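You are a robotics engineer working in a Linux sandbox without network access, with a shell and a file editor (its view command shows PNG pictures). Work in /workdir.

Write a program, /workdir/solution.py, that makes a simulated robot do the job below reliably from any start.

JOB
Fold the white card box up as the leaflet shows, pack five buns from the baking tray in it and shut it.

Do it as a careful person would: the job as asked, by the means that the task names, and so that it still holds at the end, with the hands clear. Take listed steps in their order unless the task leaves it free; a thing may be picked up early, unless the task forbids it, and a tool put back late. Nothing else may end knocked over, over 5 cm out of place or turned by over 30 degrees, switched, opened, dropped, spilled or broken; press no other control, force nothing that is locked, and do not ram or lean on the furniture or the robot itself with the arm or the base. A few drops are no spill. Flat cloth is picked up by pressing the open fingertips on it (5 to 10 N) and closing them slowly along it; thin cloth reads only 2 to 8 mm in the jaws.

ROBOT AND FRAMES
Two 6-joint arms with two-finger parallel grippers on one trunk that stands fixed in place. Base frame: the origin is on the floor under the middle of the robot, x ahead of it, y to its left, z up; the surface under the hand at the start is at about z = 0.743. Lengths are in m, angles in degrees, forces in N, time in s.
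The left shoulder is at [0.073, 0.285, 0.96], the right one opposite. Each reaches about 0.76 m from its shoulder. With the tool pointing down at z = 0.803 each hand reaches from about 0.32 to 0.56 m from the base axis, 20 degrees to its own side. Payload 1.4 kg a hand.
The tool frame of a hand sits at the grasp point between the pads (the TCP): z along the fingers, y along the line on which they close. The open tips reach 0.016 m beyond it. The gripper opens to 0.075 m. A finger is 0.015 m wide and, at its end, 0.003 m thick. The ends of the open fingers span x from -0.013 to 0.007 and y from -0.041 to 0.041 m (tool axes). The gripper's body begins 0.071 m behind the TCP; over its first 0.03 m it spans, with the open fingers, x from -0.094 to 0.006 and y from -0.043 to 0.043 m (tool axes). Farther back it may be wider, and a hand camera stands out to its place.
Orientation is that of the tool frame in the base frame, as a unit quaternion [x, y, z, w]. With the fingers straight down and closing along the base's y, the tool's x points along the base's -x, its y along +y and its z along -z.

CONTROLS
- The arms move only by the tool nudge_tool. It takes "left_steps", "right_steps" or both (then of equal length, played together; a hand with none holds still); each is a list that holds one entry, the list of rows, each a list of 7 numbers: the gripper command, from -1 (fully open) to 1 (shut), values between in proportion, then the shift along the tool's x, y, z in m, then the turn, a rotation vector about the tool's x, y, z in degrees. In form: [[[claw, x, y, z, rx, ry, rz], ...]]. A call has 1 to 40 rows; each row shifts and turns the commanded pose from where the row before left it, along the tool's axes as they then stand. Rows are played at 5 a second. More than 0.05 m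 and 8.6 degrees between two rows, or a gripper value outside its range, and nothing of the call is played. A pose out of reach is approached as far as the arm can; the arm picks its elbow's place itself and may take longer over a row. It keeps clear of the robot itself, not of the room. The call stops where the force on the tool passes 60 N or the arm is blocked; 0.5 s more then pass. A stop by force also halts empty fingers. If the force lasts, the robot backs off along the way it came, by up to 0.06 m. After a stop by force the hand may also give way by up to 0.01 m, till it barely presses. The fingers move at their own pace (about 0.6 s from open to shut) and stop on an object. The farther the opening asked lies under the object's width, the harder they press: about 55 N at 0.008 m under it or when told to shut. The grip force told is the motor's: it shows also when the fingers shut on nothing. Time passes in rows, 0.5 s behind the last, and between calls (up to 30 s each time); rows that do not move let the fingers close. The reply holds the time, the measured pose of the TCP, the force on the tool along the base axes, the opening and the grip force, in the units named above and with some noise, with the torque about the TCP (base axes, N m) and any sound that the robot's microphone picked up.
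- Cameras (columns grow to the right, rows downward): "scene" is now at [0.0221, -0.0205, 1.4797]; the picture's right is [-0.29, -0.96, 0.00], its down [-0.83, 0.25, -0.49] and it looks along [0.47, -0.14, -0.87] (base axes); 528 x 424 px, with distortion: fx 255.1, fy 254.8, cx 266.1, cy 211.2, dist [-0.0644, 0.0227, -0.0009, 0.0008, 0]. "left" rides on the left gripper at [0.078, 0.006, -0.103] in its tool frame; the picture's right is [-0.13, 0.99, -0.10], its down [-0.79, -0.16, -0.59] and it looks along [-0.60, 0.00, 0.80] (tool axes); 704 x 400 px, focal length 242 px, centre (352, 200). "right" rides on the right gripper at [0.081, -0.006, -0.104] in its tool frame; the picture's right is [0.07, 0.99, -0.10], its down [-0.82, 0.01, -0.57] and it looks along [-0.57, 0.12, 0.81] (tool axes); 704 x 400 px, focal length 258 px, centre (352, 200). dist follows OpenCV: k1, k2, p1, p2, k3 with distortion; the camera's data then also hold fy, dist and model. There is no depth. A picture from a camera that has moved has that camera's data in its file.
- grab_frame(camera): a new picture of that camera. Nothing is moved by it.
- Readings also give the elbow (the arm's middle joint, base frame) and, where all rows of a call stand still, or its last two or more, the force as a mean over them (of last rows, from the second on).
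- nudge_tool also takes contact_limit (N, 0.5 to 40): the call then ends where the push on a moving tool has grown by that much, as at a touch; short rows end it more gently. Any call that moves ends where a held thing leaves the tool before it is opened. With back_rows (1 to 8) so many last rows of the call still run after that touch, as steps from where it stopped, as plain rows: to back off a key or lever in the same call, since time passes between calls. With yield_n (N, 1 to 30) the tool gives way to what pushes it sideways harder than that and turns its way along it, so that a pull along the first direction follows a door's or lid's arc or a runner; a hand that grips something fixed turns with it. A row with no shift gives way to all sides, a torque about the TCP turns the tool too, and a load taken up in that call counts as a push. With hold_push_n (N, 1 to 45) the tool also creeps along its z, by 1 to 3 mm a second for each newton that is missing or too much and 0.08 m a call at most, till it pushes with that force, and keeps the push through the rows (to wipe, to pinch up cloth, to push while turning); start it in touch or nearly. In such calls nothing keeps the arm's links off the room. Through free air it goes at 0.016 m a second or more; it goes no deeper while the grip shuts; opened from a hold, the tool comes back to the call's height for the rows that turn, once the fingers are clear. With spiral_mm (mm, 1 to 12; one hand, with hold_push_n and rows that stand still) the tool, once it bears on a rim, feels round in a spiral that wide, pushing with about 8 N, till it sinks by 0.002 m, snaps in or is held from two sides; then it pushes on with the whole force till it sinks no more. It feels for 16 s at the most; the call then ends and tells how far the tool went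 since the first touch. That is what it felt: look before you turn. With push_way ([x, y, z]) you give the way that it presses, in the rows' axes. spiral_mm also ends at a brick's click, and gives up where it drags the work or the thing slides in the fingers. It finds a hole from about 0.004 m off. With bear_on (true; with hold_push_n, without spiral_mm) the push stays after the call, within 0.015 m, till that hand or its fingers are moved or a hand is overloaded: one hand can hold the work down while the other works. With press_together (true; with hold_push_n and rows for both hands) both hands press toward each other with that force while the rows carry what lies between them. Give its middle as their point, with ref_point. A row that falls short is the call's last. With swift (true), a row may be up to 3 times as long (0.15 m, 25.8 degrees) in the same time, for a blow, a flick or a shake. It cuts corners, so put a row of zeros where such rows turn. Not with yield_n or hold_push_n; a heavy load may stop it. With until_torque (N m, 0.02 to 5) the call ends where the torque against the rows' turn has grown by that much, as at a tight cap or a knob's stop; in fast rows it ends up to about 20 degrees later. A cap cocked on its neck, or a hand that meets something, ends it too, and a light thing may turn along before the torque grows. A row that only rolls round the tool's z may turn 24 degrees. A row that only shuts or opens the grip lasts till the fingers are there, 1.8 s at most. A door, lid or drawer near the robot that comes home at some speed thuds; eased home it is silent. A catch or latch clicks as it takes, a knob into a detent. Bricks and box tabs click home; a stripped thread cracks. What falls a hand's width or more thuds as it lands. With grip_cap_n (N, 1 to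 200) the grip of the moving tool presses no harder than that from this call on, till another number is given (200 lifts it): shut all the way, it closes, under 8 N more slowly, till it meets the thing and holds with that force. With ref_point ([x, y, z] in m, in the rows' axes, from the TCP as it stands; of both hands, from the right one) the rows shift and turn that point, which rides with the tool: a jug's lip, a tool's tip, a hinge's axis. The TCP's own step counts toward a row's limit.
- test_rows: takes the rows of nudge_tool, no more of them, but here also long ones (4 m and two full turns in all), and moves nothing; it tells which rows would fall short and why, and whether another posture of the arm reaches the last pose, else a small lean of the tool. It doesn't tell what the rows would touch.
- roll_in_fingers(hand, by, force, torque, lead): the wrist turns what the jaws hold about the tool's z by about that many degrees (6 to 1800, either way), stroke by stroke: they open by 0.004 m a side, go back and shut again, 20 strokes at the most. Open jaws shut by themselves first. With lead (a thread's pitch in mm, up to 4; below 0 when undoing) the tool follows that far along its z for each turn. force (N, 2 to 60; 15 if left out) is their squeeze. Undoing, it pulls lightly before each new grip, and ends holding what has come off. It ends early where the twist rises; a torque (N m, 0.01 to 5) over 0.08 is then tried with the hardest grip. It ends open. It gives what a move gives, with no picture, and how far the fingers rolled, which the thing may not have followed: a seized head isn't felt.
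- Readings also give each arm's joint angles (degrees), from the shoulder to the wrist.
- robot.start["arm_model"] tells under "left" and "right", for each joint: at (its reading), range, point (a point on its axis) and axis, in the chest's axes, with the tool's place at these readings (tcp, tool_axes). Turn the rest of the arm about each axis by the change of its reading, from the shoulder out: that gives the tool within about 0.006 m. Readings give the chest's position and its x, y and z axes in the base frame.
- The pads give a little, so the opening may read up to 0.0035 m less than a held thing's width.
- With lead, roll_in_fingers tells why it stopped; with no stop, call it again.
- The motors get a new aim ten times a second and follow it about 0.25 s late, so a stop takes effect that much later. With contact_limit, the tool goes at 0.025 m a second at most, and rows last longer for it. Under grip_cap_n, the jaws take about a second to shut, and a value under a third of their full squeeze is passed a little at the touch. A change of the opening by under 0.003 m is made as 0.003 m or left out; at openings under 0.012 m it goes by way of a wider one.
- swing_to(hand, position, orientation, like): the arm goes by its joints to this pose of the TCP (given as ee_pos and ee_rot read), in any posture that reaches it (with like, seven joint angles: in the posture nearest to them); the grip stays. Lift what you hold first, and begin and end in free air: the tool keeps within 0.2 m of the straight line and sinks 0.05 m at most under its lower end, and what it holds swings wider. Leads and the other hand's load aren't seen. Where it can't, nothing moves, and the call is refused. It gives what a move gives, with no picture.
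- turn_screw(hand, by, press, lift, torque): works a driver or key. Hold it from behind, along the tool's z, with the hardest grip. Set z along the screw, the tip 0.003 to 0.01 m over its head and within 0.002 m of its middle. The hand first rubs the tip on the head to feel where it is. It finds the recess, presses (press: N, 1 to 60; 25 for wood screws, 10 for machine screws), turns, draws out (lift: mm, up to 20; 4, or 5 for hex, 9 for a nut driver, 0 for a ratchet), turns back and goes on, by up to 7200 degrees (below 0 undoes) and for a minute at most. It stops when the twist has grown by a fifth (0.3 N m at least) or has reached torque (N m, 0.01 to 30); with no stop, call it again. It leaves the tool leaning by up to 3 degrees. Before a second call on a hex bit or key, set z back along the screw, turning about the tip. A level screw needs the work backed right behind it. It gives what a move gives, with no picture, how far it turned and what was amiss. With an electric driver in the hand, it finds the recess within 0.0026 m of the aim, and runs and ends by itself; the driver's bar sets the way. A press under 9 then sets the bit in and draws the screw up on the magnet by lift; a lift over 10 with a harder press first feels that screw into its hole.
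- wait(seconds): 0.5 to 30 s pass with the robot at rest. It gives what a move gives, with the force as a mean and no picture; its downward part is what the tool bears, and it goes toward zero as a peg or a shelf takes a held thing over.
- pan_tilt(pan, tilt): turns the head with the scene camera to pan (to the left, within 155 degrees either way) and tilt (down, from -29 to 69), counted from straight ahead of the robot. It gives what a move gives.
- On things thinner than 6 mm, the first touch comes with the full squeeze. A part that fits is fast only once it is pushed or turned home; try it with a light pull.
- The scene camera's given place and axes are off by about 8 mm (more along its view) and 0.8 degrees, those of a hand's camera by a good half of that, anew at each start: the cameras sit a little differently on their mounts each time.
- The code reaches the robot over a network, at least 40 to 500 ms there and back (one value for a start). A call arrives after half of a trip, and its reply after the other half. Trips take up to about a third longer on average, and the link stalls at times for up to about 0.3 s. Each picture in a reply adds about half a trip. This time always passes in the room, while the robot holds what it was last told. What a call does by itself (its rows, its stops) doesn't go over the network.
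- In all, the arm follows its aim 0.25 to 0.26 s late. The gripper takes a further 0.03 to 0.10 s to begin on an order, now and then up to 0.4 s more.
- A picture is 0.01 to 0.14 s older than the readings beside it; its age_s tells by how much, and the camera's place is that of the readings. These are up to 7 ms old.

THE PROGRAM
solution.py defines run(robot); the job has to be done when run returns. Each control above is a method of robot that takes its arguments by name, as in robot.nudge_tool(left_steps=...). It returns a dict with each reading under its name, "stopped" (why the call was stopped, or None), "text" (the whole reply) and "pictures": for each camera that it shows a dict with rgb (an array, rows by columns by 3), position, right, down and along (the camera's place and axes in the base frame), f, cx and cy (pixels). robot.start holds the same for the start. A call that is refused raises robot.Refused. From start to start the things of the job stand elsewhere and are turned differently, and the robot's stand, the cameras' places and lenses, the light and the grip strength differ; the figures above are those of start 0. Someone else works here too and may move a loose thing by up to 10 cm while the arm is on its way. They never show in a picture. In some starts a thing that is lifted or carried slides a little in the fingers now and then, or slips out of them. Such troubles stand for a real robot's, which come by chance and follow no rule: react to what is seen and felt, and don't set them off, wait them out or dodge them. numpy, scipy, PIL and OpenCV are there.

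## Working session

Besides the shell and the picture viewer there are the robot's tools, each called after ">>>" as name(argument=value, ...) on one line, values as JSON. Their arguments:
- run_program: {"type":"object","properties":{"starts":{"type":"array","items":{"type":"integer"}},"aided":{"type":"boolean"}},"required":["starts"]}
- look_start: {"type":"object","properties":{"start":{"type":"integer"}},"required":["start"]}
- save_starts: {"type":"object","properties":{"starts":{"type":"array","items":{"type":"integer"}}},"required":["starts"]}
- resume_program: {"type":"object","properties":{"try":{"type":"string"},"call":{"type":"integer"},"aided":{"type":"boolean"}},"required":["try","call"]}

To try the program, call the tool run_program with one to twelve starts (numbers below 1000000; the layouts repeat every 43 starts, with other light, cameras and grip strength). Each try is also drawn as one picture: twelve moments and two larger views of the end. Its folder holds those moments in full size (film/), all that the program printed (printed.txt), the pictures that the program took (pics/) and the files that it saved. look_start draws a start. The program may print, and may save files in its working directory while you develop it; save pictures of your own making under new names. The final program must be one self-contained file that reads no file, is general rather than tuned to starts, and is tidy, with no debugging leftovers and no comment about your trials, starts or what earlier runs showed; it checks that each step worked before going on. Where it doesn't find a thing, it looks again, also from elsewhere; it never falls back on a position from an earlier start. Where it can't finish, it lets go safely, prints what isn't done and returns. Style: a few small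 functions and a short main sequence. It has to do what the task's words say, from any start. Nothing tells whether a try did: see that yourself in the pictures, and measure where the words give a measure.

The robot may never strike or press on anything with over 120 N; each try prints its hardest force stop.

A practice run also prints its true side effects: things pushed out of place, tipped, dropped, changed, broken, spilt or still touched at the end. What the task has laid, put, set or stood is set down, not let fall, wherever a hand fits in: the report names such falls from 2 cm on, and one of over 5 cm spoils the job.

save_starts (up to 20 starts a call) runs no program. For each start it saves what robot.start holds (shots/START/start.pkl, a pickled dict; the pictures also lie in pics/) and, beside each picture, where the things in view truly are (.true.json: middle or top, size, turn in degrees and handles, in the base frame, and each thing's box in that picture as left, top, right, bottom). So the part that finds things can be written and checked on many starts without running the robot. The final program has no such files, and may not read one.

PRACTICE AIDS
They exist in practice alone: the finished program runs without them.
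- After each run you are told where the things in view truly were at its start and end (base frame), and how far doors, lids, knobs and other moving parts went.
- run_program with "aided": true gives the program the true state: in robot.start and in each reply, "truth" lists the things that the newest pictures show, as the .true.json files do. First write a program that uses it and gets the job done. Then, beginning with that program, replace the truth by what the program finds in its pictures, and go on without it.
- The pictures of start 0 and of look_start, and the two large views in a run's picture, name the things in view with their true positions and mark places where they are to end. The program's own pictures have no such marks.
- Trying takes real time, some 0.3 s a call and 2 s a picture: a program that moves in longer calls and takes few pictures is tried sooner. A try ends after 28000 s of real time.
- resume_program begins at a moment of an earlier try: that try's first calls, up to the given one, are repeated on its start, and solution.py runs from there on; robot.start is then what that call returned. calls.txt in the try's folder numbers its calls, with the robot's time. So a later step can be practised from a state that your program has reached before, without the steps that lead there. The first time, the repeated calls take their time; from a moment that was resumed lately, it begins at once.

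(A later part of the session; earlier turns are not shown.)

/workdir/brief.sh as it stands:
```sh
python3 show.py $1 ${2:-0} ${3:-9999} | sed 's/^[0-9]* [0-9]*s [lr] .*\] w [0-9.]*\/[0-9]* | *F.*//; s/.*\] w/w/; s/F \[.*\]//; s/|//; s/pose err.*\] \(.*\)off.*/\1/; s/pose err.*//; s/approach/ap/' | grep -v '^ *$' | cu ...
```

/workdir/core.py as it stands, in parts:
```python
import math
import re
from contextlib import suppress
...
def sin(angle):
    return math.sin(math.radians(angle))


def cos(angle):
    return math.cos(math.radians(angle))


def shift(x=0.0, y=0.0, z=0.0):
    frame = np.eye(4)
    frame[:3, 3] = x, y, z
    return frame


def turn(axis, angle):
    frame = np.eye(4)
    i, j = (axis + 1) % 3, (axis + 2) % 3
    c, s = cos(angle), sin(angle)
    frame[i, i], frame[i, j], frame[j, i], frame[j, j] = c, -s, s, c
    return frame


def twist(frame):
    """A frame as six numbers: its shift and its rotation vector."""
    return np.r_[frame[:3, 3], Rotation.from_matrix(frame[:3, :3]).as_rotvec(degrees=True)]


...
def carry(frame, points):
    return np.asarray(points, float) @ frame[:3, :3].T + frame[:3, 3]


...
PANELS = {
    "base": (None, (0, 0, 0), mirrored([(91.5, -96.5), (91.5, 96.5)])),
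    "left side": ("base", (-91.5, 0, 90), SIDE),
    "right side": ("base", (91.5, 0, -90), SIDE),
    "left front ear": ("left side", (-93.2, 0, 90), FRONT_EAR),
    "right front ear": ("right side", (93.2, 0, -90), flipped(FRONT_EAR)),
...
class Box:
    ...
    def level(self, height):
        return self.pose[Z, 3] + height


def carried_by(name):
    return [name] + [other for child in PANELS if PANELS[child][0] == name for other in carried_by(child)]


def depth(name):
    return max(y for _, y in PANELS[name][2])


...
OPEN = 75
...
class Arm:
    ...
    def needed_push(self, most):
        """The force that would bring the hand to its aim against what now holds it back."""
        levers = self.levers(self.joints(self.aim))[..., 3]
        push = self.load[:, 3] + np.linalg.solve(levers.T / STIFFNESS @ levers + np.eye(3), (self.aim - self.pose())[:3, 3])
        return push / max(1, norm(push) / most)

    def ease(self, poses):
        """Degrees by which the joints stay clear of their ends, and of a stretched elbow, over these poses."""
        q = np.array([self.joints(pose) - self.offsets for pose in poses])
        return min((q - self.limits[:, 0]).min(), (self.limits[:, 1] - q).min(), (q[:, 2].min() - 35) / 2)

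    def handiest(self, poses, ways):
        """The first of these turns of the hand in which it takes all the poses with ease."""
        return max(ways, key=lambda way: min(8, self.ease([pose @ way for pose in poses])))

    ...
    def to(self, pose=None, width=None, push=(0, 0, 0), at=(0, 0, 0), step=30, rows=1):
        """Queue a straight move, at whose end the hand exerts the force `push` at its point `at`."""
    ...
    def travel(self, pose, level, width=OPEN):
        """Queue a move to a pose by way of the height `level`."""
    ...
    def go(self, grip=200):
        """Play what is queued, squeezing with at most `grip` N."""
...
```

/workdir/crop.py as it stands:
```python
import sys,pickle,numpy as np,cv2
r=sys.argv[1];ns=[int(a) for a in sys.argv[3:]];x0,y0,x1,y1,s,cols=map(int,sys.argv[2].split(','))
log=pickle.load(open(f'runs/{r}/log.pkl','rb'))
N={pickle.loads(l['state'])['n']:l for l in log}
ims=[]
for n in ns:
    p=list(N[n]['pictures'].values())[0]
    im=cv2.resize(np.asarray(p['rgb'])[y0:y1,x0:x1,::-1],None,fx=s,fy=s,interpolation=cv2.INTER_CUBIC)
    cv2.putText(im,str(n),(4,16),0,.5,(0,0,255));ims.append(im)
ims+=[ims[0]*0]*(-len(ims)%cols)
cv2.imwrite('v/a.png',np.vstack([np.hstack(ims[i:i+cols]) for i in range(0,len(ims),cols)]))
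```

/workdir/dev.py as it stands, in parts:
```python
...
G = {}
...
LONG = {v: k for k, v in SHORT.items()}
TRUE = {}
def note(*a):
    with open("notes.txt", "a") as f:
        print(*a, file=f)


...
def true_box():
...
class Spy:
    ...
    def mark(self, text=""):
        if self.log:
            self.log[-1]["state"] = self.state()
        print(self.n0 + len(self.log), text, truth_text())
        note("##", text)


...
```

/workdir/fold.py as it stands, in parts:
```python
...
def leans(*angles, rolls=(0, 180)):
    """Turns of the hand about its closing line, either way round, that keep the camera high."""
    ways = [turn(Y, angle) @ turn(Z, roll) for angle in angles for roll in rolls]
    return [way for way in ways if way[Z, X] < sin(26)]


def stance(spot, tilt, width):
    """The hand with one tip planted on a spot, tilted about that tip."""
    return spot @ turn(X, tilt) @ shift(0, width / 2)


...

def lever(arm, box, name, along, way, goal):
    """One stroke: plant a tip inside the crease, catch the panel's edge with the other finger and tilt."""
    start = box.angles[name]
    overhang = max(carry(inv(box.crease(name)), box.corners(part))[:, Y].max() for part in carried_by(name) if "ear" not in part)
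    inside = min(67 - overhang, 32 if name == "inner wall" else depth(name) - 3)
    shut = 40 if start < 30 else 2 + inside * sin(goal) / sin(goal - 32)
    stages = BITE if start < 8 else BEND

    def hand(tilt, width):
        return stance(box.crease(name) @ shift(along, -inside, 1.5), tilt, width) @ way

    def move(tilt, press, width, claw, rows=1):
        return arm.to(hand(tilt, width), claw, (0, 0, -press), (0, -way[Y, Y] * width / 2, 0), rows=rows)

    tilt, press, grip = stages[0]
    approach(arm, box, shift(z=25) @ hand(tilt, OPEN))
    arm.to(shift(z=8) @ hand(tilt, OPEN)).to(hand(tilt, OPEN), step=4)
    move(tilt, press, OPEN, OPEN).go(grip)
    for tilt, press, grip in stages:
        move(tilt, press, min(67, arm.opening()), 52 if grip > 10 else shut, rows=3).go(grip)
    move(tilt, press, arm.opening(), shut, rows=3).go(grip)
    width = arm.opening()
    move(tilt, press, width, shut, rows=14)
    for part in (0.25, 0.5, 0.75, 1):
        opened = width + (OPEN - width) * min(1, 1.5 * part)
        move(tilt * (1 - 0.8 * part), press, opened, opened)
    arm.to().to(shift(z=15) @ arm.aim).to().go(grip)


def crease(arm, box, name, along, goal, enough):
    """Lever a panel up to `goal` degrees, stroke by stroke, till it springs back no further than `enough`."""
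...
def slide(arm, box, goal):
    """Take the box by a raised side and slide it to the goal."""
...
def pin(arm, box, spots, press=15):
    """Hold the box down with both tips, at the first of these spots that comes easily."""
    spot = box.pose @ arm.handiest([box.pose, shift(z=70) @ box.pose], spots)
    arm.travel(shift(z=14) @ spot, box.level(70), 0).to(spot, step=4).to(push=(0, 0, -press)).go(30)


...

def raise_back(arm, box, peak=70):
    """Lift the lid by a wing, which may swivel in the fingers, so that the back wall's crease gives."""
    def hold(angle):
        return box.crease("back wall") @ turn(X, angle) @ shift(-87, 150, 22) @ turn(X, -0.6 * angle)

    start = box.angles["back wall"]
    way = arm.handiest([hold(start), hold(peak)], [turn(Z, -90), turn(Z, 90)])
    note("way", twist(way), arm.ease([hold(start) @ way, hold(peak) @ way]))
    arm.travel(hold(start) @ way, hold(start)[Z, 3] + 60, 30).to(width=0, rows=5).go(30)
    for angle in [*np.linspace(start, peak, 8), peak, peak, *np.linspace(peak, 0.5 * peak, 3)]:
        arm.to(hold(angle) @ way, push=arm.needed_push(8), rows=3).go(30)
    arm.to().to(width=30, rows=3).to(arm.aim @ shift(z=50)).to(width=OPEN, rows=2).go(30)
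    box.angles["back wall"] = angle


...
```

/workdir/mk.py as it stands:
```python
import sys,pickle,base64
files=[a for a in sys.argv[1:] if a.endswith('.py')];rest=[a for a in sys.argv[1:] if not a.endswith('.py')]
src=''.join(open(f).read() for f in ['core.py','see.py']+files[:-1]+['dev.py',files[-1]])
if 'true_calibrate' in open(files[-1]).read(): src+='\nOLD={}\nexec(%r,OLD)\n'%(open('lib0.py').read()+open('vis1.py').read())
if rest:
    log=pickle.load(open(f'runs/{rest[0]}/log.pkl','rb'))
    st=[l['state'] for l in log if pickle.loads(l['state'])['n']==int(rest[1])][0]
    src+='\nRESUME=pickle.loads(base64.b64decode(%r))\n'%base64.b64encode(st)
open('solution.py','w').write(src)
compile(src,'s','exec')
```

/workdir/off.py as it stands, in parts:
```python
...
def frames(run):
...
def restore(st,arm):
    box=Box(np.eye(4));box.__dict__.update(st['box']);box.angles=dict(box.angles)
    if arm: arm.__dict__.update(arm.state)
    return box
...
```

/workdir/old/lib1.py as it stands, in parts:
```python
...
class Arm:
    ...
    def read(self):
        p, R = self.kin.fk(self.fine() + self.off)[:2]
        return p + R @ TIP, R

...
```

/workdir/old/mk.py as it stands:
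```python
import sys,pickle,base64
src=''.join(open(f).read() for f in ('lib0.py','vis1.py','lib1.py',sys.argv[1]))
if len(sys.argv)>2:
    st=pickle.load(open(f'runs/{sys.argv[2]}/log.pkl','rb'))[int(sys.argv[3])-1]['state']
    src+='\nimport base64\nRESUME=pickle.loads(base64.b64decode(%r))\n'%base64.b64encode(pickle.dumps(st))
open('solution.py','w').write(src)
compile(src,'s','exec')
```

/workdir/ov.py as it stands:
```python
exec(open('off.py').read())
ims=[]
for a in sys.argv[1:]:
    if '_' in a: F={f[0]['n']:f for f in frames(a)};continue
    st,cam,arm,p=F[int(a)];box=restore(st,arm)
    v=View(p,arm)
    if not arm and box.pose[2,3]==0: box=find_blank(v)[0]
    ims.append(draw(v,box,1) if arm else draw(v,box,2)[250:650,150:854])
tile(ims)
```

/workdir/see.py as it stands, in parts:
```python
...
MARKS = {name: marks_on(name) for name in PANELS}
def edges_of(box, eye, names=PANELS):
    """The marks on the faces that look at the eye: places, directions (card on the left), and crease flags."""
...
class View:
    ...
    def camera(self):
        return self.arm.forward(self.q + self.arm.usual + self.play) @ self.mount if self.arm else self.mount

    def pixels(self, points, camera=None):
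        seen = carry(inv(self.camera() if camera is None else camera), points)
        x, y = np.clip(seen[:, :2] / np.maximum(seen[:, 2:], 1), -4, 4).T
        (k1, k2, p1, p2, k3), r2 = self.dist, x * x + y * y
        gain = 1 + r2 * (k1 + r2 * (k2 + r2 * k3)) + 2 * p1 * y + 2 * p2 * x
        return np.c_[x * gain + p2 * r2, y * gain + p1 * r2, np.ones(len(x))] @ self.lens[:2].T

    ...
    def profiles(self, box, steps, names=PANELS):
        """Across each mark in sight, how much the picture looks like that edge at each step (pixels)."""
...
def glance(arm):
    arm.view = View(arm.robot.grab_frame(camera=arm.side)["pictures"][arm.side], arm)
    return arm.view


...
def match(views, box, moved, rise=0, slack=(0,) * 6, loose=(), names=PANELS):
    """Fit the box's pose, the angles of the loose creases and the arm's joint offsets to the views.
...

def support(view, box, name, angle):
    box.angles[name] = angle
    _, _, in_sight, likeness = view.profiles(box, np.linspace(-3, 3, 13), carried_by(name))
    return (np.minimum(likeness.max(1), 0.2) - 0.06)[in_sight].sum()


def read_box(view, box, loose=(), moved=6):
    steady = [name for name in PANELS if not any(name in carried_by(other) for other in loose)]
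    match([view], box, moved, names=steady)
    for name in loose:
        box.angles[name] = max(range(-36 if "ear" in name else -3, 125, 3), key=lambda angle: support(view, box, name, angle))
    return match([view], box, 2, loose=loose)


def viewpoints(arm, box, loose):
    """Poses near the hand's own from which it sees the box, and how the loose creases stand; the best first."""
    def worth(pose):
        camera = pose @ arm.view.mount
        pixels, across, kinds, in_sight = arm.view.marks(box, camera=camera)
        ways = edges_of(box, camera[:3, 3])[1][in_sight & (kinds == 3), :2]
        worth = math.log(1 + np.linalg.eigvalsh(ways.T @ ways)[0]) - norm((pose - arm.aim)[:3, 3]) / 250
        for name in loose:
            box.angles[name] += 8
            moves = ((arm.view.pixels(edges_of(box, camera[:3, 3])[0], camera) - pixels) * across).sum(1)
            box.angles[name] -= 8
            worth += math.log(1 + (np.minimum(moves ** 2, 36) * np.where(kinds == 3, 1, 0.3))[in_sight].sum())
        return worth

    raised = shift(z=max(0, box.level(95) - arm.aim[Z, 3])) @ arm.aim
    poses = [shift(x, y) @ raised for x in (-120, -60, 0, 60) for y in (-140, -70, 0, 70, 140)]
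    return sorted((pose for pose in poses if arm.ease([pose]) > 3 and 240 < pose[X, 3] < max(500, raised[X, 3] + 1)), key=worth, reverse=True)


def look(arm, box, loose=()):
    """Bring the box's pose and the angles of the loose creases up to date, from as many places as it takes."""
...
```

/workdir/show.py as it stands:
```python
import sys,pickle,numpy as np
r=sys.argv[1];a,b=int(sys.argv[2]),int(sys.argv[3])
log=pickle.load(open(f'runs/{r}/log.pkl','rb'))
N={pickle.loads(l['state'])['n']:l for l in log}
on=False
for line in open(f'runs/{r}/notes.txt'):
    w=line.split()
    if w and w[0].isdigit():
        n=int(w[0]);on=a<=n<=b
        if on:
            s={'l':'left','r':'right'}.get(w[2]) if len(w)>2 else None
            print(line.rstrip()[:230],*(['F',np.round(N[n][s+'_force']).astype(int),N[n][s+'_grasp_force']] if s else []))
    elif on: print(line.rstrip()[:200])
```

View /workdir/v/a.png

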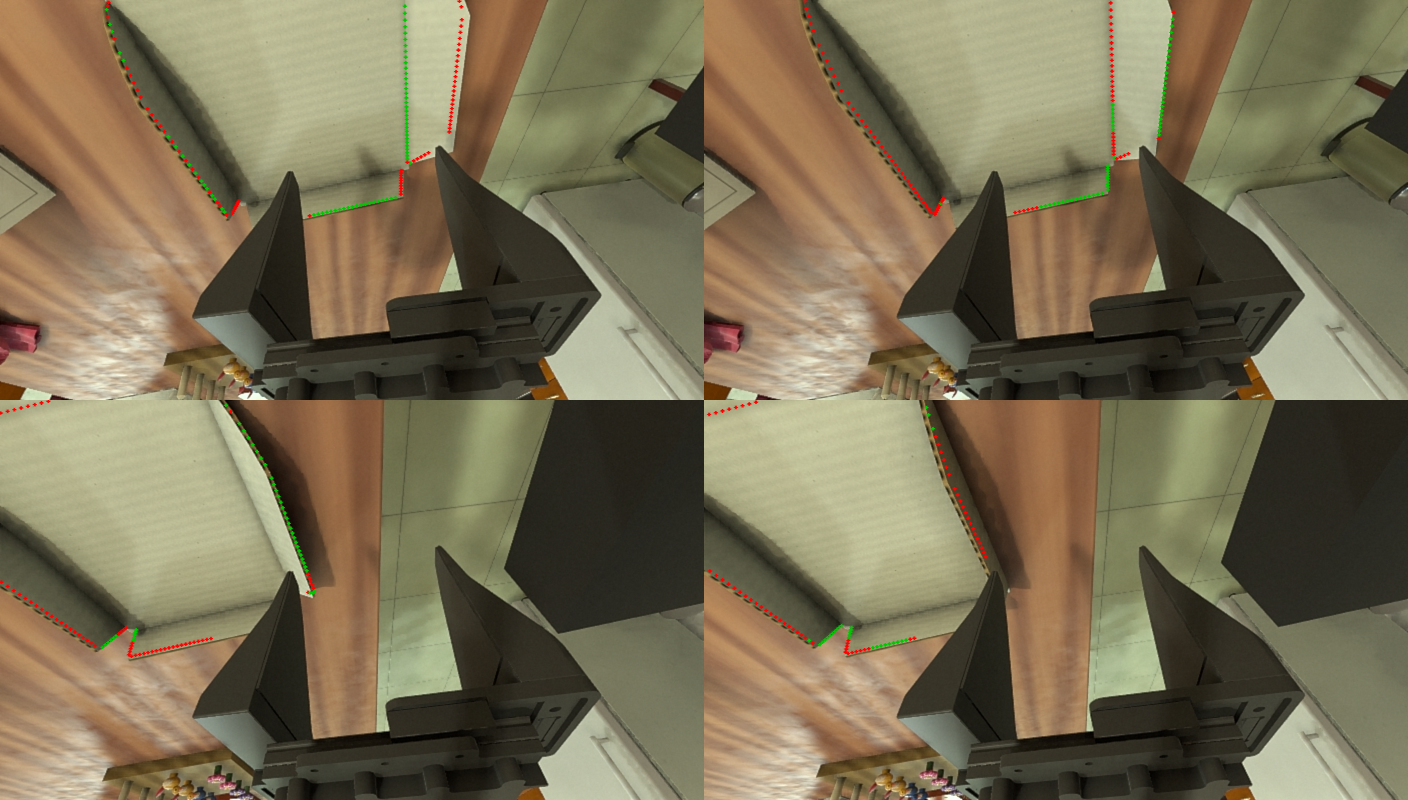

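```bash
cd /workdir && python3 - <<'E'
s=open('see.py').read()
old=s[s.index("        for name in loose:\n            box.angles[name] += 8"):s.index("        return worth\n")]
new='''        for name, more in itertools.product(loose, (-16, 16)):
            box.angles[name] += more
            moves = ((arm.view.pixels(edges_of(box, camera[:3, 3])[0], camera) - pixels) * across).sum(1)
            box.angles[name] -= more
            worth += 0.6 * math.log(4 + (np.minimum(moves ** 2, 144) * np.where(kinds == 3, 1, 0.3))[in_sight].sum())
'''
s=s.replace(old,new)
open('see.py','w').write(s)
s=open('core.py').read()
s=s.replace("import math\n","import itertools\nimport math\n")
open('core.py','w').write(s)
s=open('fold.py').read()
s=s.replace("shut = 40 if start < 30 else 2 + inside * sin(goal) / sin(goal - 32)","shut = 40 if start < 30 else max(2 + inside * sin(goal) / sin(goal - 32), inside * cos(32) + depth(name) * cos(goal - 32))")
s=s.replace('''        lever(arm, box, name, along, way, goal)
        look(arm, box, carried_by(name) if "side" in name and box.angles[name] > 30 else [name])
''','''        lever(arm, box, name, along, way, goal)
        box.angles[name] = 0.57 * min(goal, 45 + 2.5 * box.angles[name])
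        look(arm, box, carried_by(name) if "side" in name and box.angles[name] > 65 else [name])
''')
s=s[:s.index("def raise_back(")]
s+='''def lid_at(box, angle):
    """The lid's frame when the back wall and the lid are folded by `angle` together."""
    return box.crease("back wall") @ turn(X, min(angle, 90)) @ shift(0, depth("back wall")) @ turn(X, max(0, angle - 90))


def raise_back(arm, box, peak=94):
    """Lift the lid by its flap, so that the back wall's crease gives."""
    def hold(angle):
        return lid_at(box, angle) @ shift(0, depth("lid")) @ turn(X, box.angles["lid flap"] - angle / 10) @ shift(0, 20) @ turn(X, -90)

    way = arm.handiest([hold(0), hold(50), hold(peak)], leans(-10, -20, -30, -40, rolls=[0]))
    note("way", twist(way), [arm.ease([hold(a) @ way]) for a in (0, 50, peak)])
    arm.travel(hold(0) @ shift(z=35) @ way, box.level(80), 26).to(hold(0) @ way, step=10).to(width=0, rows=5).go(30)
    for angle in [*np.linspace(0, peak, 9)[1:], peak, peak, *np.linspace(peak, 52, 4)]:
        arm.to(hold(angle) @ way, push=arm.needed_push(6), rows=3).go(30)
    arm.to().to(width=26, rows=3).to(hold(angle) @ shift(z=40) @ way).to(width=OPEN, rows=2).go(30)
    box.angles["back wall"] = angle


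def behind_lid(box, angle):
    """The open hand with one tip on the lid's back; the other comes to lie behind the back wall."""
    spot = carry(inv(box.pose) @ lid_at(box, angle), [0, np.interp(angle, (25, 70, 85, 95, 110, 140), (175, 162, 162, 95, 95, 68)), np.interp(angle, (25, 70), (-17, -2))])
    return stance(box.pose @ shift(*spot), np.interp(angle, (25, 85, 135, 162, 180), (-20, -42, -42, -30, -20)), OPEN + 6) @ turn(Y, -25)


def swing_lid(arm, box, start, end, most=8):
    for angle in np.linspace(start, end, 2 + int(abs(end - start) / 7))[1:]:
        arm.to(behind_lid(box, angle), OPEN, arm.needed_push(most), (0, -OPEN / 2, 0), rows=2).go()


def shut(arm, helper, box):
    """Push the lid over against the helper's tips, which then tuck the flap in."""
    def front(y, z, tilt=45):
        return box.pose @ shift(0, y, z) @ turn(X, tilt) @ turn(Y, -10)

    def on_flap(angle, flap, off=0):
        return front(*carry(inv(box.pose) @ lid_at(box, angle) @ shift(0, depth("lid")) @ turn(X, flap), [0, 22, -3 - off])[1:])

    start = box.angles["back wall"]
    note("ease", [round(arm.ease([behind_lid(box, a)])) for a in range(30, 181, 15)], helper.ease([front(-103, 38), front(-80, 58)]))
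    helper.travel(front(-110, 38), box.level(90), 0).to(front(-101, 38)).go(30)
    arm.travel(behind_lid(box, start) @ shift(0, 25), behind_lid(box, start)[Z, 3] + 95).go(30)
    swing_lid(arm, box, start, 162)
    arm.robot.grab_frame(camera="scene")
    arm.robot.mark("down")
    helper.to(front(-135, 45)).to(front(-135, 95)).to(on_flap(162, box.angles["lid flap"], 8)).go(30)
    for angle, flap in [(162, flap) for flap in np.linspace(box.angles["lid flap"], 100, 7)] + [(162, 100)] * 3 + [(165, 100), (168, 100), (171, 98)]:
        helper.to(on_flap(angle, flap), push=helper.needed_push(22), rows=2).go(30)
        arm.to(behind_lid(box, angle), OPEN, arm.needed_push(22), (0, OPEN / 2, 0), rows=2).go()
    for part in (0.5, 0):
        helper.to(push=part * helper.load[:, 3]).go(30)
        arm.to(push=arm.load[:, 3] * [part, part, 1]).go()
    helper.to(front(-125, 90)).go(30)
    swing_lid(arm, box, 171, 184, 20)
    swing_lid(arm, box, 184, 184, 20)
'''
open('fold.py','w').write(s)
E
cat > e25.py <<'E'


def main(robot, L, R):
    box = G["box"]
    crease(L, box, "right lid wing", -100, 165, 84)
    robot.mark("Rw")
    slide(L, box, shift(430, 140, box.level(0)))
    crease(L, box, "left lid wing", 100, 165, 84)
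    robot.mark("Lw")
    slide(L, box, shift(380, 150, box.level(0)) @ turn(Z, -15))
    robot.mark("slid")
    L.travel(box.pose @ shift(0, 300, 100), 0).go()
    pin(R, box, [shift(0, -20, 1.5) @ turn(X, 30) @ way for way in leans(0, -10, -20)], 22)
    look(L, box, ["lid flap"])
    robot.mark("pinned")
    raise_back(L, box)
    glance(L)
    robot.mark("raised")
    R.to()
    shut(L, R, box)
    robot.grab_frame(camera="scene")
    robot.mark("shut")
    for _ in range(4):
        L.to(shift(z=15) @ L.aim, step=5).go()
    robot.wait(seconds=20)
    robot.grab_frame(camera="scene")
    robot.mark("off")
E
python3 mk.py fold.py e25.py 054_start7 493
```

```text
(no output)
```

>>> resume_program(try="054_start7", call=493, aided=true)

```text
start 7: the program ran to its end; ended at 894 s after 147 calls; force stops 0; side effects: bun box is still touched; picture: runs/068_start7/film.png
truly, at the start (base frame, m): white card box middle [0.414, 0.245, 0.733], turned -1.0 degrees; bun middle [0.472, -0.262, 0.748], turned 77.0 degrees; white card box inside top [0.414, 0.246, 0.734], turned -1.0 degrees; bun middle [0.467, -0.172, 0.748], turned -101.0 degrees; bun middle [0.406, -0.224, 0.748], turned 42.0 degrees; bun middle [0.528, -0.089, 0.748], turned -33.0 degrees; bun middle [0.431, -0.041, 0.748], turned 81.0 degrees; white card box front wall middle [0.412, 0.123, 0.733], turned to -0.0 degrees (shut 90.0, open 0.0); white card box left front ear middle [0.296, 0.124, 0.733], turned to -0.0 degrees (shut 90.0, open 0.0); white card box wall top middle [0.412, 0.096, 0.733], turned to -0.0 degrees (shut 90.0, open 0.0); baking tray middle [0.461, -0.153, 0.736], turned -12.0 degrees; white card box inner wall middle [0.412, 0.068, 0.733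], turned to 0.0 degrees (shut 90.0, open 0.0); white card box left side middle [0.297, 0.246, 0.733], turned to 0.0 degrees (shut 90.0, open 0.0); white card box right front ear middle [0.528, 0.121, 0.733], turned to -0.0 degrees (shut 90.0, open 0.0); white card box right side middle [0.53, 0.243, 0.733], turned to 0.0 degrees (shut 90.0, open 0.0); white card box back wall middle [0.415, 0.366, 0.733], turned to -0.0 degrees (shut 90.0, open 0.0)
truly, at the end (base frame, m): white card box middle [0.377, 0.151, 0.733], turned -14.0 degrees; white card box inside top [0.378, 0.153, 0.734], turned -14.0 degrees; bun middle [0.528, -0.089, 0.748], turned -33.0 degrees; bun middle [0.431, -0.041, 0.748], turned 81.0 degrees; white card box front wall middle [0.353, 0.057, 0.757], turned to 89.4 degrees (shut 90.0, open 0.0); white card box wall top middle [0.354, 0.06, 0.782], turned to 88.4 degrees (shut 90.0, open 0.0); white card box right side middle [0.466, 0.128, 0.757], turned to 89.2 degrees (shut 90.0, open 0.0); white card box left side middle [0.288, 0.174, 0.757], turned to 89.5 degrees (shut 90.0, open 0.0); white card box lid flap middle [0.461, 0.481, 0.749], turned to 53.4 degrees (shut 90.0, open 0.0); white card box right back ear middle [0.464, 0.229, 0.757], turned to 81.3 degrees (shut 90.0, open 0.0); white card box left back ear middle [0.339, 0.261, 0.757], turned to 81.2 degrees (shut 90.0, open 0.0); white card box back wall middle [0.407, 0.268, 0.733], turned to 0.0 degrees (shut 90.0, open 0.0); white card box left lid wing middle [0.352, 0.406, 0.752], turned to 90.0 degrees (shut 90.0, open 0.0); white card box lid middle [0.436, 0.381, 0.733], turned to -0.0 degrees (shut 90.0, open 0.0); white card box right lid wing middle [0.521,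 0.362, 0.752], turned to 88.7 degrees (shut 90.0, open 0.0); baking tray middle [0.461, -0.153, 0.736], turned -12.0 degrees
truly, parts that move: white card box front wall turns from 90 (shut) to 0 (open) degrees: -0 at the start, -7.5 to 91.2 on the way, 89.4 at the end; white card box left front ear turns from 90 (shut) to 0 (open) degrees: -0 at the start, -16.5 to 141 on the way, 89.6 at the end; white card box wall top turns from 90 (shut) to 0 (open) degrees: -0 at the start, -0 to 90.1 on the way, 88.4 at the end; white card box inner wall turns from 90 (shut) to 0 (open) degrees: 0 at the start, 0 to 146.6 on the way, 90.8 at the end; white card box left side turns from 90 (shut) to 0 (open) degrees: 0 at the start, 0 to 142.3 on the way, 89.5 at the end; white card box right front ear turns from 90 (shut) to 0 (open) degrees: -0 at the start, -6.5 to 141.2 on the way, 89.6 at the end; white card box right side turns from 90 (shut) to 0 (open) degrees: 0 at the start, 0 to 137.7 on the way, 89.2 at the end; white card box back wall turns from 90 (shut) to 0 (open) degrees: -0 at the start, -2 to 2.2 on the way, 0 at the end
557 Rw box 409 140 733 0 Ls?89 Rs89 LF?82 RF?90 LB81 RB81 fw?89 wt?88 iw?91 Rw89 fl53
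626 Lw box 426 136 733 1 Ls90 Rs89 LF?90 RF?90 LB81 RB81 fw?89 wt?88 iw?91 Lw90 Rw89 fl53
633 slid box 377 150 733 -14 Ls90 Rs89 LF90 RF90 LB81 RB?81 fw89 wt88 iw91 Lw?90 Rw?89 fl?53
640 pinned box 377 151 733 -14 Ls90 Rs89 LF90 RF90 LB?81 RB81 fw89 wt88 iw91 Lw?90 Rw?89 fl53
Traceback (most recent call last):
  File "solution.py", line 905, in run
    main(spy, G["left"], G["right"])
    ~~~~^^^^^^^^^^^^^^^^^^^^^^^^^^^^
  File "solution.py", line 942, in main
    raise_back(L, box)
    ~~~~~~~~~~^^^^^^^^
  File "solution.py", line 754, in raise_back
    arm.travel(hold(0) @ shift(z=35) @ way, box.level(80), 26).to(hold(0) @ way, step=10).to(width=0, rows=5).go(30)
    ~~~~~~~~~~^^^^^^^^^^^^^^^^^^^^^^^^^^^^^^^^^^^^^^^^^^^^^^^^
  File "solution.py", line 243, in travel
    self.to(self.forward(q), width, step=48)
    ~~~~~~~^^^^^^^^^^^^^^^^^^^^^^^^^^^^^^^^^
  File "solution.py", line 232, in to
    self.fail("can't reach its work")
    ~~~~~~~~~^^^^^^^^^^^^^^^^^^^^^^^^
  File "solution.py", line 150, in fail
    raise Failed(f"the {self.side} arm {why}")
<run_path>.Failed: the left arm can't reach its work
```

```bash
cd /workdir && bash brief.sh 068_start7 | sed 's/LF 90.82 LB 86.81//g' | cut -c1-1500
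```

```text
w 75.0/75 408 140 733 0 Rs89 LB81 RB81 fl54 0.1; ap 0.81  fl 59/54 ;w 66.0/52 409 140 733 0 fl53 18.5;w 65.1/52 Rw16 19.9;w 57.5/52 Rw30 14.9;w 54.7/52 Rw41 9.2;w 52.2/40 Rw52 6.7;w 75.0/75 Rw26 0.0; look 0.70  Rw 9/26 fl 59/53 ; ap 0.72  Rw 9/26 fl 59/53 ;w 57.0/40 Rw50 5.1;w 50.1/40 Rw68 8.7;w 43.2/40 Rw80 6.2;w 43.2/40 Rw81 5.0;w 75.0/75 Rw44 0.1; look 0.85  fl 59/53 ; ap 0.85  fl 59/53 ;w 64.4/15 Rw45 4.9;w 42.1/15 Rw92 2.8;w 31.5/15 Rw120 4.6;w 22.1/15 Rw145 1.5;w 16.8/15 Rw156 0.5;w 74.7/75 Rw89 0.0; look 0.84  fl 59/53 ;
## Rw;w 2.3/0 408 140 733 0 Ls90 LF90 30.6;w 74.5/75 427 135 733 1 0.1; look 0.88 LB 86/81 fl 59/53 ; ap 0.81 LB 86/81 fl 59/53 ;w 65.3/52 Lw16 18.7;w 63.5/52 Lw30 20.3;w 61.0/52 Lw43 10.6;w 40.7/40 426 136 733 1 Lw21 0.1; look 0.63 LB 86/81 Lw 13/21 fl 59/53 ; ap 0.79 LB 86/81 Lw 13/21 fl 59/53 ;w 65.1/40 Lw22 16.3;w 61.6/40 Lw44 8.7;w 56.8/40 Lw60 5.6;w 51.1/40 Lw74 7.3;w 75.0/75 Lw40 0.1; look 0.76 LB 86/81 fl 59/53 ; ap 0.80 LB 86/81 fl 59/53 ;w 67.4/15 Lw42 7.2;w 60.3/15 Lw65 7.3;w 32.7/15 Lw113 7.0;w 17.7/15 Lw152 1.5;w 15.0/15 Lw157 0.1;w 74.7/75 Lw90 0.1; look 0.77 LB 86/81 Lw 111/90 fl 59/53 ;
## Lw;w 2.3/0 424 136 733 1 30.6;w 75.0/75 377 150 733 -14 0.0; look 0.76 LB 86/81 Lw 111/90 fl 59/53 ;
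## slid;w 0.0/0 377 151 733 -14 21.1; look 0.75 LB 86/81 Lw 111/90 ;
## pinned;way [ 0. 0. 0. 0. -20. 0.] [np.float64(5.099921414611352), np.float64(32.05001796;
```

```bash
cd /workdir && grep -B1 "look" runs/068_start7/notes.txt | cut -c1-130; grep way runs/068_start7/notes.txt; python3 ov.py 068_start7 517 586 626 633
```

```text
516 751s l [ 97 331  97] err [-2  0  2  0  0  0] w 75.0/75 |
    look 0.70 pose err [3.  7.3 0.6 0.1] LF 90/82 LB 86/81 Rw 9/26 fl 59/53 off [-0.   0.1  0.  -0.2  0.2 -0. ]
--
536 770s l [ 97 262  95] err [-1  1  0  0  0  0] w 75.0/75 |
    look 0.85 pose err [ 0.4  0.3  0.6 -0.1] LF 90/82 LB 86/81 fl 59/53 off [ 0.   0.1  0.  -0.1 -0.1 -0. ]
--
556 789s l [ 88 333  95] err [1 2 0 0 0 0] w 74.7/75 |
    look 0.84 pose err [2.2 6.6 0.6 0. ] LF 90/82 LB 86/81 fl 59/53 off [-0.   0.   0.  -0.2  0.2  0. ]
--
563 805s l [-35 182  96] err [-2 -3  1  0  0  0] w 74.5/75 |
    look 0.88 pose err [0.9 0.8 0.6 0.1] LB 86/81 fl 59/53 off [-0.   0.1  0.1 -0.  -0.1  0. ]
--
585 828s l [-158  232   95] err [ 0 -1  0  0  0  0] w 75.0/75 |
    look 0.63 pose err [1.9 3.6 0.6 0.3] LB 86/81 Lw 13/21 fl 59/53 off [ 0.   0.   0.   0.1 -0.1 -0. ]
--
605 848s l [-156  233   96] err [1 1 1 0 0 0] w 75.0/75 |
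    look 0.76 pose err [-0.9  3.   0.6  0.2] LB 86/81 fl 59/53 off [-0.   0.1  0.1  0.  -0.   0. ]
--
625 869s l [-27 159  96] err [ 3 -1  1  0  0  0] w 74.7/75 |
    look 0.77 pose err [-3.   0.2  0.6 -0. ] LB 86/81 Lw 111/90 fl 59/53 off [-0.   0.1  0.1  0.   0.1 -0. ]
--
632 880s l [-74 -23  95] err [0 0 0 0 0 0] w 75.0/75 |
    look 0.76 pose err [-2.2  0.2  0.6 -0.2] LB 86/81 Lw 111/90 fl 59/53 off [ 0.   0.1  0.1 -0.   0.2 -0. ]
--
639 894s l [-18 367 101] err [ 0 -1  1  0  0  0] w 75.0/75 |
    look 0.75 pose err [-1.2  2.4  0.6  0.2] LB 86/81 Lw 111/90 off [ 0.   0.1  0.1 -0.  -0.   0. ]
way [  0.   0.   0.   0. -20.   0.] [np.float64(5.099921414611352), np.float64(32.05001796902339), np.float64(22.487429537347438)]
```

View /workdir/v/a.png

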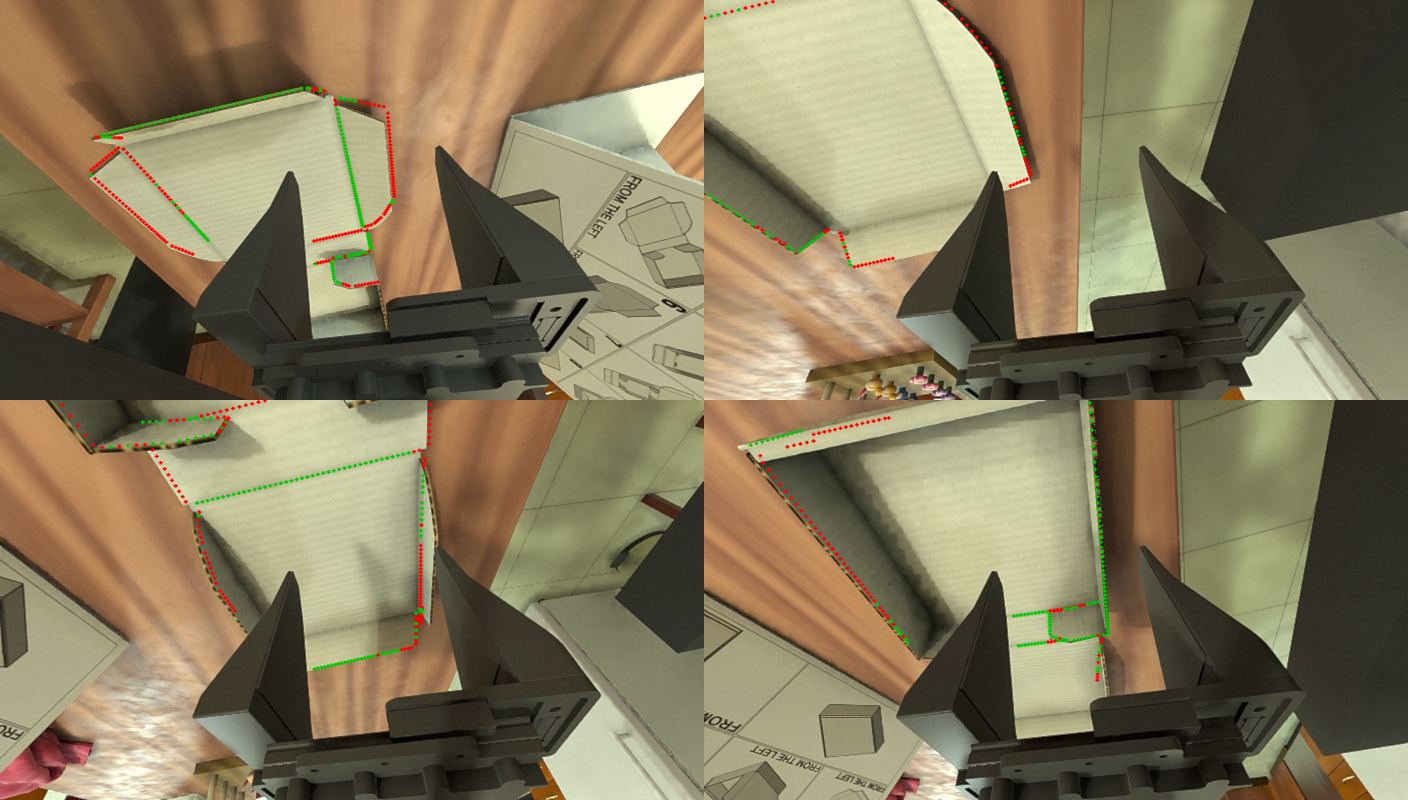

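```bash
cd /workdir && cat > t14.py <<'E'
exec(open('off.py').read())
F={f[0]['n']:f for f in frames('068_start7')}
for n,name in ((517,'right lid wing'),(586,'left lid wing'),(626,'left lid wing')):
    st,cam,arm,p=F[n];box=restore(st,arm)
    v=View(p,arm)
    steady=[k for k in PANELS if k!=name]
    match([v],box,8,names=steady)
    print(n,' '.join(f'{a}:{support(v,box,name,a):.1f}' for a in range(0,125,3)))
E
python3 t14.py; python3 crop.py 068_start7 360,20,480,280,4,1 626
```

```text
517 0:8.7 3:8.6 6:8.9 9:8.9 12:3.7 15:4.6 18:5.0 21:5.3 24:5.5 27:6.7 30:7.0 33:5.6 36:2.9 39:1.7 42:1.4 45:1.1 48:0.8 51:0.1 54:-0.3 57:-0.6 60:-0.7 63:-0.7 66:-0.9 69:-0.9 72:-0.9 75:-0.3 78:0.1 81:0.3 84:0.1 87:-0.4 90:6.5 93:4.4 96:2.0 99:-1.2 102:-1.4 105:-1.2 108:-1.3 111:-1.2 114:-1.1 117:-1.2 120:-1.1 123:-1.0
586 0:2.0 3:1.9 6:2.5 9:7.2 12:4.6 15:4.6 18:5.1 21:4.2 24:0.3 27:-1.2 30:-1.3 33:-1.6 36:-1.8 39:-2.2 42:-2.2 45:-2.2 48:-2.2 51:-2.1 54:-1.7 57:-1.5 60:-1.4 63:-1.3 66:-1.2 69:-0.4 72:-0.6 75:2.1 78:0.4 81:-0.2 84:-1.2 87:-1.1 90:-1.2 93:-1.3 96:-1.3 99:-1.3 102:-1.3 105:-1.4 108:-1.4 111:-1.4 114:-1.4 117:-1.4 120:-1.5 123:-1.4
626 0:-1.3 3:-0.4 6:0.2 9:0.6 12:-1.3 15:-1.3 18:-1.3 21:-1.3 24:-1.3 27:-1.4 30:-1.3 33:-1.2 36:-1.2 39:-1.2 42:-1.1 45:-1.1 48:-1.0 51:-1.0 54:-1.0 57:-0.9 60:-0.7 63:-0.6 66:-0.4 69:-0.5 72:-0.2 75:0.3 78:0.9 81:1.4 84:3.0 87:4.1 90:4.2 93:4.1 96:1.1 99:0.8 102:0.4 105:1.2 108:0.8 111:4.2 114:4.3 117:3.9 120:0.6 123:0.0
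```

View /workdir/v/a.png

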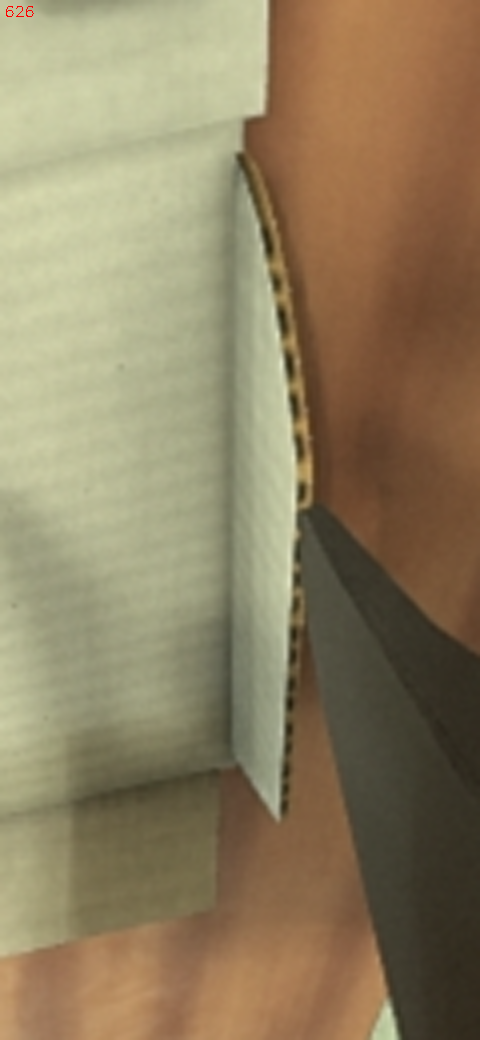

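```bash
cd /workdir && python3 - <<'E'
s=open('see.py').read()
old=s[s.index("def support("):s.index("def viewpoints(")]
new='''def support(view, box, name, angle, expected):
    """How well the picture, and what is expected, bear out that a crease stands at this angle."""
    box.angles[name] = angle
    _, _, in_sight, likeness = view.profiles(box, np.linspace(-2.5, 2.5, 11), carried_by(name))
    cut = np.concatenate([MARKS[part][:, 4] for part in carried_by(name)]) == 0
    return (np.minimum(likeness.max(1), 0.2) - 0.06)[in_sight & cut].sum() - min(1.5, ((angle - expected) / 20) ** 2)


def read_box(view, box, loose=(), moved=6):
    steady = [name for name in PANELS if not any(name in carried_by(other) for other in loose)]
    match([view], box, moved, names=steady)
    for name in loose:
        expected = box.angles[name]
        box.angles[name] = max(range(-36 if "ear" in name else -2, 110, 2), key=lambda angle: support(view, box, name, angle, expected))
    return match([view], box, 2, loose=loose)


'''
s=s.replace(old,new)
open('see.py','w').write(s)
s=open('fold.py').read()
s=s.replace("way = arm.handiest([hold(0), hold(50), hold(peak)], leans(-10, -20, -30, -40, rolls=[0]))","way = arm.handiest([shift(z=40) @ hold(0) @ shift(z=35), hold(0), hold(peak)], [turn(Y, -lean) for lean in (15, 25, 35)])")
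open('fold.py','w').write(s)
E
cat > t14.py <<'E'
exec(open('off.py').read())
for run,items in (('068_start7',((517,'Rw',26),(537,'Rw',50),(557,'Rw',94),(586,'Lw',26),(606,'Lw',55),(626,'Lw',94))),('057_start7',((628,'Lw',26),(650,'Lw',55),(670,'Lw',84),(690,'Lw',94))),('054_start7',((473,'fl',26),(493,'fl',55),(513,'fl',94)))):
  F={f[0]['n']:f for f in frames(run)}
  for n,name,ex in items:
    st,cam,arm,p=F[n];box=restore(st,arm);TRUE.update(st['true']);t=true_box()
    v=View(p,arm);name=LONG[name]
    box.angles.update(t.angles);box.angles[name]=ex
    s=read_box(v,box,[name],8)
    print(n,name,round(s,2),round(box.angles[name]),t.angles[name])
E
python3 t14.py
cat > e25.py <<'E'


def main(robot, L, R):
    box = G["box"]
    box.angles["left lid wing"] = 90
    raise_back(L, box)
    glance(L)
    robot.mark("raised")
    R.to()
    shut(L, R, box)
    robot.grab_frame(camera="scene")
    robot.mark("shut")
    for _ in range(4):
        L.to(shift(z=15) @ L.aim, step=5).go()
    robot.wait(seconds=20)
    robot.grab_frame(camera="scene")
    robot.mark("off")
E
python3 mk.py fold.py e25.py 068_start7 640
```

```text
517 right lid wing 0.84 27 26.4
537 right lid wing 0.9 46 44.4
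557 right lid wing 0.88 88 88.8
586 left lid wing 0.68 9 21.1
606 left lid wing 0.77 38 40.4
626 left lid wing 0.8 90 90.0
628 left lid wing 0.87 26 20.8
650 left lid wing 0.85 42 41.3
670 left lid wing 0.83 74 53.9
690 left lid wing 0.73 88 91.2
473 lid flap 0.92 25 27.8
493 lid flap 0.94 55 53.5
513 lid flap 0.91 95 93.0
```

>>> resume_program(try="068_start7", call=640, aided=true)

```text
start 7: the program ran to its end; ended at 924 s after 37 calls; force stops 0; side effects: none; picture: runs/069_start7/film.png
truly, at the start (base frame, m): white card box middle [0.414, 0.245, 0.733], turned -1.0 degrees; bun middle [0.472, -0.262, 0.748], turned 77.0 degrees; white card box inside top [0.414, 0.246, 0.734], turned -1.0 degrees; bun middle [0.467, -0.172, 0.748], turned -101.0 degrees; bun middle [0.406, -0.224, 0.748], turned 42.0 degrees; bun middle [0.528, -0.089, 0.748], turned -33.0 degrees; bun middle [0.431, -0.041, 0.748], turned 81.0 degrees; white card box front wall middle [0.412, 0.123, 0.733], turned to -0.0 degrees (shut 90.0, open 0.0); white card box left front ear middle [0.296, 0.124, 0.733], turned to -0.0 degrees (shut 90.0, open 0.0); white card box wall top middle [0.412, 0.096, 0.733], turned to -0.0 degrees (shut 90.0, open 0.0); baking tray middle [0.461, -0.153, 0.736], turned -12.0 degrees; white card box inner wall middle [0.412, 0.068, 0.733], turned to 0.0 degrees (shut 90.0, open 0.0); white card box left side middle [0.297, 0.246, 0.733], turned to 0.0 degrees (shut 90.0, open 0.0); white card box right front ear middle [0.528, 0.121, 0.733], turned to -0.0 degrees (shut 90.0, open 0.0); white card box right side middle [0.53, 0.243, 0.733], turned to 0.0 degrees (shut 90.0, open 0.0); white card box back wall middle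 [0.415, 0.366, 0.733], turned to -0.0 degrees (shut 90.0, open 0.0)
truly, at the end (base frame, m): white card box middle [0.378, 0.152, 0.733], turned -15.0 degrees; white card box inside top [0.379, 0.153, 0.734], turned -15.0 degrees; bun middle [0.467, -0.172, 0.748], turned -101.0 degrees; bun middle [0.406, -0.224, 0.748], turned 42.0 degrees; bun middle [0.528, -0.089, 0.748], turned -33.0 degrees; bun middle [0.431, -0.041, 0.748], turned 81.0 degrees; white card box wall top middle [0.354, 0.061, 0.782], turned to 83.3 degrees (shut 90.0, open 0.0); white card box front wall middle [0.353, 0.058, 0.757], turned to 89.5 degrees (shut 90.0, open 0.0); white card box inner wall middle [0.355, 0.065, 0.758], turned to 95.8 degrees (shut 90.0, open 0.0); white card box lid flap middle [0.451, 0.428, 0.889], turned to 45.8 degrees (shut 90.0, open 0.0); white card box left side middle [0.289, 0.175, 0.757], turned to 88.7 degrees (shut 90.0, open 0.0); white card box right side middle [0.467, 0.128, 0.757], turned to 88.7 degrees (shut 90.0, open 0.0); white card box left lid wing middle [0.346, 0.369, 0.83], turned to 90.0 degrees (shut 90.0, open 0.0); white card box lid middle [0.432, 0.356, 0.813], turned to 8.7 degrees (shut 90.0, open 0.0); white card box right lid wing middle [0.515, 0.325, 0.83], turned to 88.7 degrees (shut 90.0, open 0.0); white card box left back ear middle [0.34, 0.262, 0.758], turned to 82.5 degrees (shut 90.0, open 0.0)
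truly, parts that move: white card box front wall turns from 90 (shut) to 0 (open) degrees: -0 at the start, -0 to 89.5 on the way, 89.5 at the end; white card box left front ear turns from 90 (shut) to 0 (open) degrees: -0 at the start, -0 to -0 on the way, -0 at the end; white card box wall top turns from 90 (shut) to 0 (open) degrees: -0 at the start, -0 to 88.4 on the way, 83.3 at the end; white card box inner wall turns from 90 (shut) to 0 (open) degrees: 0 at the start, 0 to 95.8 on the way, 95.8 at the end; white card box left side turns from 90 (shut) to 0 (open) degrees: 0 at the start, 0 to 89.5 on the way, 88.7 at the end; white card box right front ear turns from 90 (shut) to 0 (open) degrees: -0 at the start, -0 to -0 on the way, -0 at the end; white card box right side turns from 90 (shut) to 0 (open) degrees: 0 at the start, 0 to 89.2 on the way, 88.7 at the end; white card box back wall turns from 90 (shut) to 0 (open) degrees: -0 at the start, -0.2 to 77.9 on the way, 29.3 at the end
675 raised box 378 151 733 -15 Ls89 Rs89 LF?90 RF?90 LB82 RB82 fw90 wt83 iw?91 bw29 lid?11 Lw90 Rw?89 fl46
Traceback (most recent call last):
  File "solution.py", line 908, in run
    main(spy, G["left"], G["right"])
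    ~~~~^^^^^^^^^^^^^^^^^^^^^^^^^^^^
  File "solution.py", line 939, in main
    shut(L, R, box)
    ~~~~^^^^^^^^^^^
  File "solution.py", line 786, in shut
    arm.travel(behind_lid(box, start) @ shift(0, 25), behind_lid(box, start)[Z, 3] + 95).go(30)
    ~~~~~~~~~~^^^^^^^^^^^^^^^^^^^^^^^^^^^^^^^^^^^^^^^^^^^^^^^^^^^^^^^^^^^^^^^^^^^^^^^^^^
  File "solution.py", line 243, in travel
    self.to(self.forward(q), width, step=48)
    ~~~~~~~^^^^^^^^^^^^^^^^^^^^^^^^^^^^^^^^^
  File "solution.py", line 232, in to
    self.fail("can't reach its work")
    ~~~~~~~~~^^^^^^^^^^^^^^^^^^^^^^^^
  File "solution.py", line 150, in fail
    raise Failed(f"the {self.side} arm {why}")
<run_path>.Failed: the left arm can't reach its work
```

```bash
cd /workdir && python3 show.py 069_start7 600 900 | cut -c1-150
```

```text
644 899s l [ -1 338  16] err [-1 -2  0 -1  0  0] w 2.3/0 | 377 151 733 -14 Ls90 Rs89 RB81 fw89 wt88 Lw90 Rw89 fl54 F [0 1 0] 31.6
646 900s l [ -1 331  64] err [-1 -1 -2 -1  0  0] w 2.3/0 | lid6 fl52 F [-2 -1 -2] 31.2
648 902s l [  0 313 110] err [ 0 -1 -2 -1  0  0] w 2.3/0 | lid11 fl50 F [ 1  2 -2] 30.7
650 903s l [ -1 286 153] err [-1 -1 -1 -1  0  0] w 2.3/0 | Ls89 LB82 lid14 fl48 F [ 2  2 -3] 31.2
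652 904s l [ -1 251 186] err [-1 -1 -4 -1  0 -1] w 2.3/0 | RB82 lid24 fl44 F [-4  0 -4] 31.6
654 905s l [ -2 209 213] err [-2 -1 -4 -1  0  0] w 2.3/0 | LB83 RB83 wt83 lid30 fl42 F [ 3  0 -2] 31.4
656 907s l [ -2 165 234] err [-2  1 -2 -1  1  0] w 2.3/0 | RB86 fw90 bw52 lid22 fl43 F [ 0  1 -3] 31.2
658 908s l [ -3 118 244] err [-3  3 -2 -1  0  0] w 2.3/0 | RB88 bw65 lid20 F [-3  4 -4] 31.3
660 909s l [ -3  73 244] err [-3  4  0  0  0  0] w 2.3/0 | bw76 lid19 fl44 F [-1  2 -4] 31.5
662 910s l [ -3  70 244] err [-3  2 -1  0  0  0] w 2.3/0 | bw77 F [ 0  3 -4] 31.0
664 912s l [ -3  70 244] err [-3  2  0  0  1  0] w 2.3/0 | RB89 bw78 lid18 F [-2  2 -3] 31.4
666 913s l [ -3  70 244] err [-3  2  0  0  0  0] w 2.3/0 | F [-2  0 -3] 31.9
668 914s l [ -1 125 244] err [-1  1  0 -1  0  0] w 2.3/0 | RB88 bw67 lid15 F [ 2 -3 -2] 31.2
670 915s l [  0 180 231] err [ 0 -2  1 -1  0 -1] w 2.3/0 | RB87 bw56 lid13 F [-5  0 -6] 31.8
672 916s l [  2 232 206] err [ 2 -3  3 -1  0 -1] w 2.3/0 | 378 151 733 -15 LB85 RB85 lid11 fl45 F [-8 -2 -6] 31.1
674 919s l [ -1 229 243] err [-1  2  1  0  0  0] w 75.0/75 | LB82 RB82 bw29 fl46 F [ 0  0 -1] 0.1
## raised
ease [20, 21, 23, 26, 35, 39, 42, 43, 45, 46, 45] 44.867716497700705
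677 924s r [  -1 -102   28] err [ -1  -1 -10  -1  -1   0] w 0.0/0 | 378 152 733 -15 lid9 F [ 2  1 -2] 20.8
```

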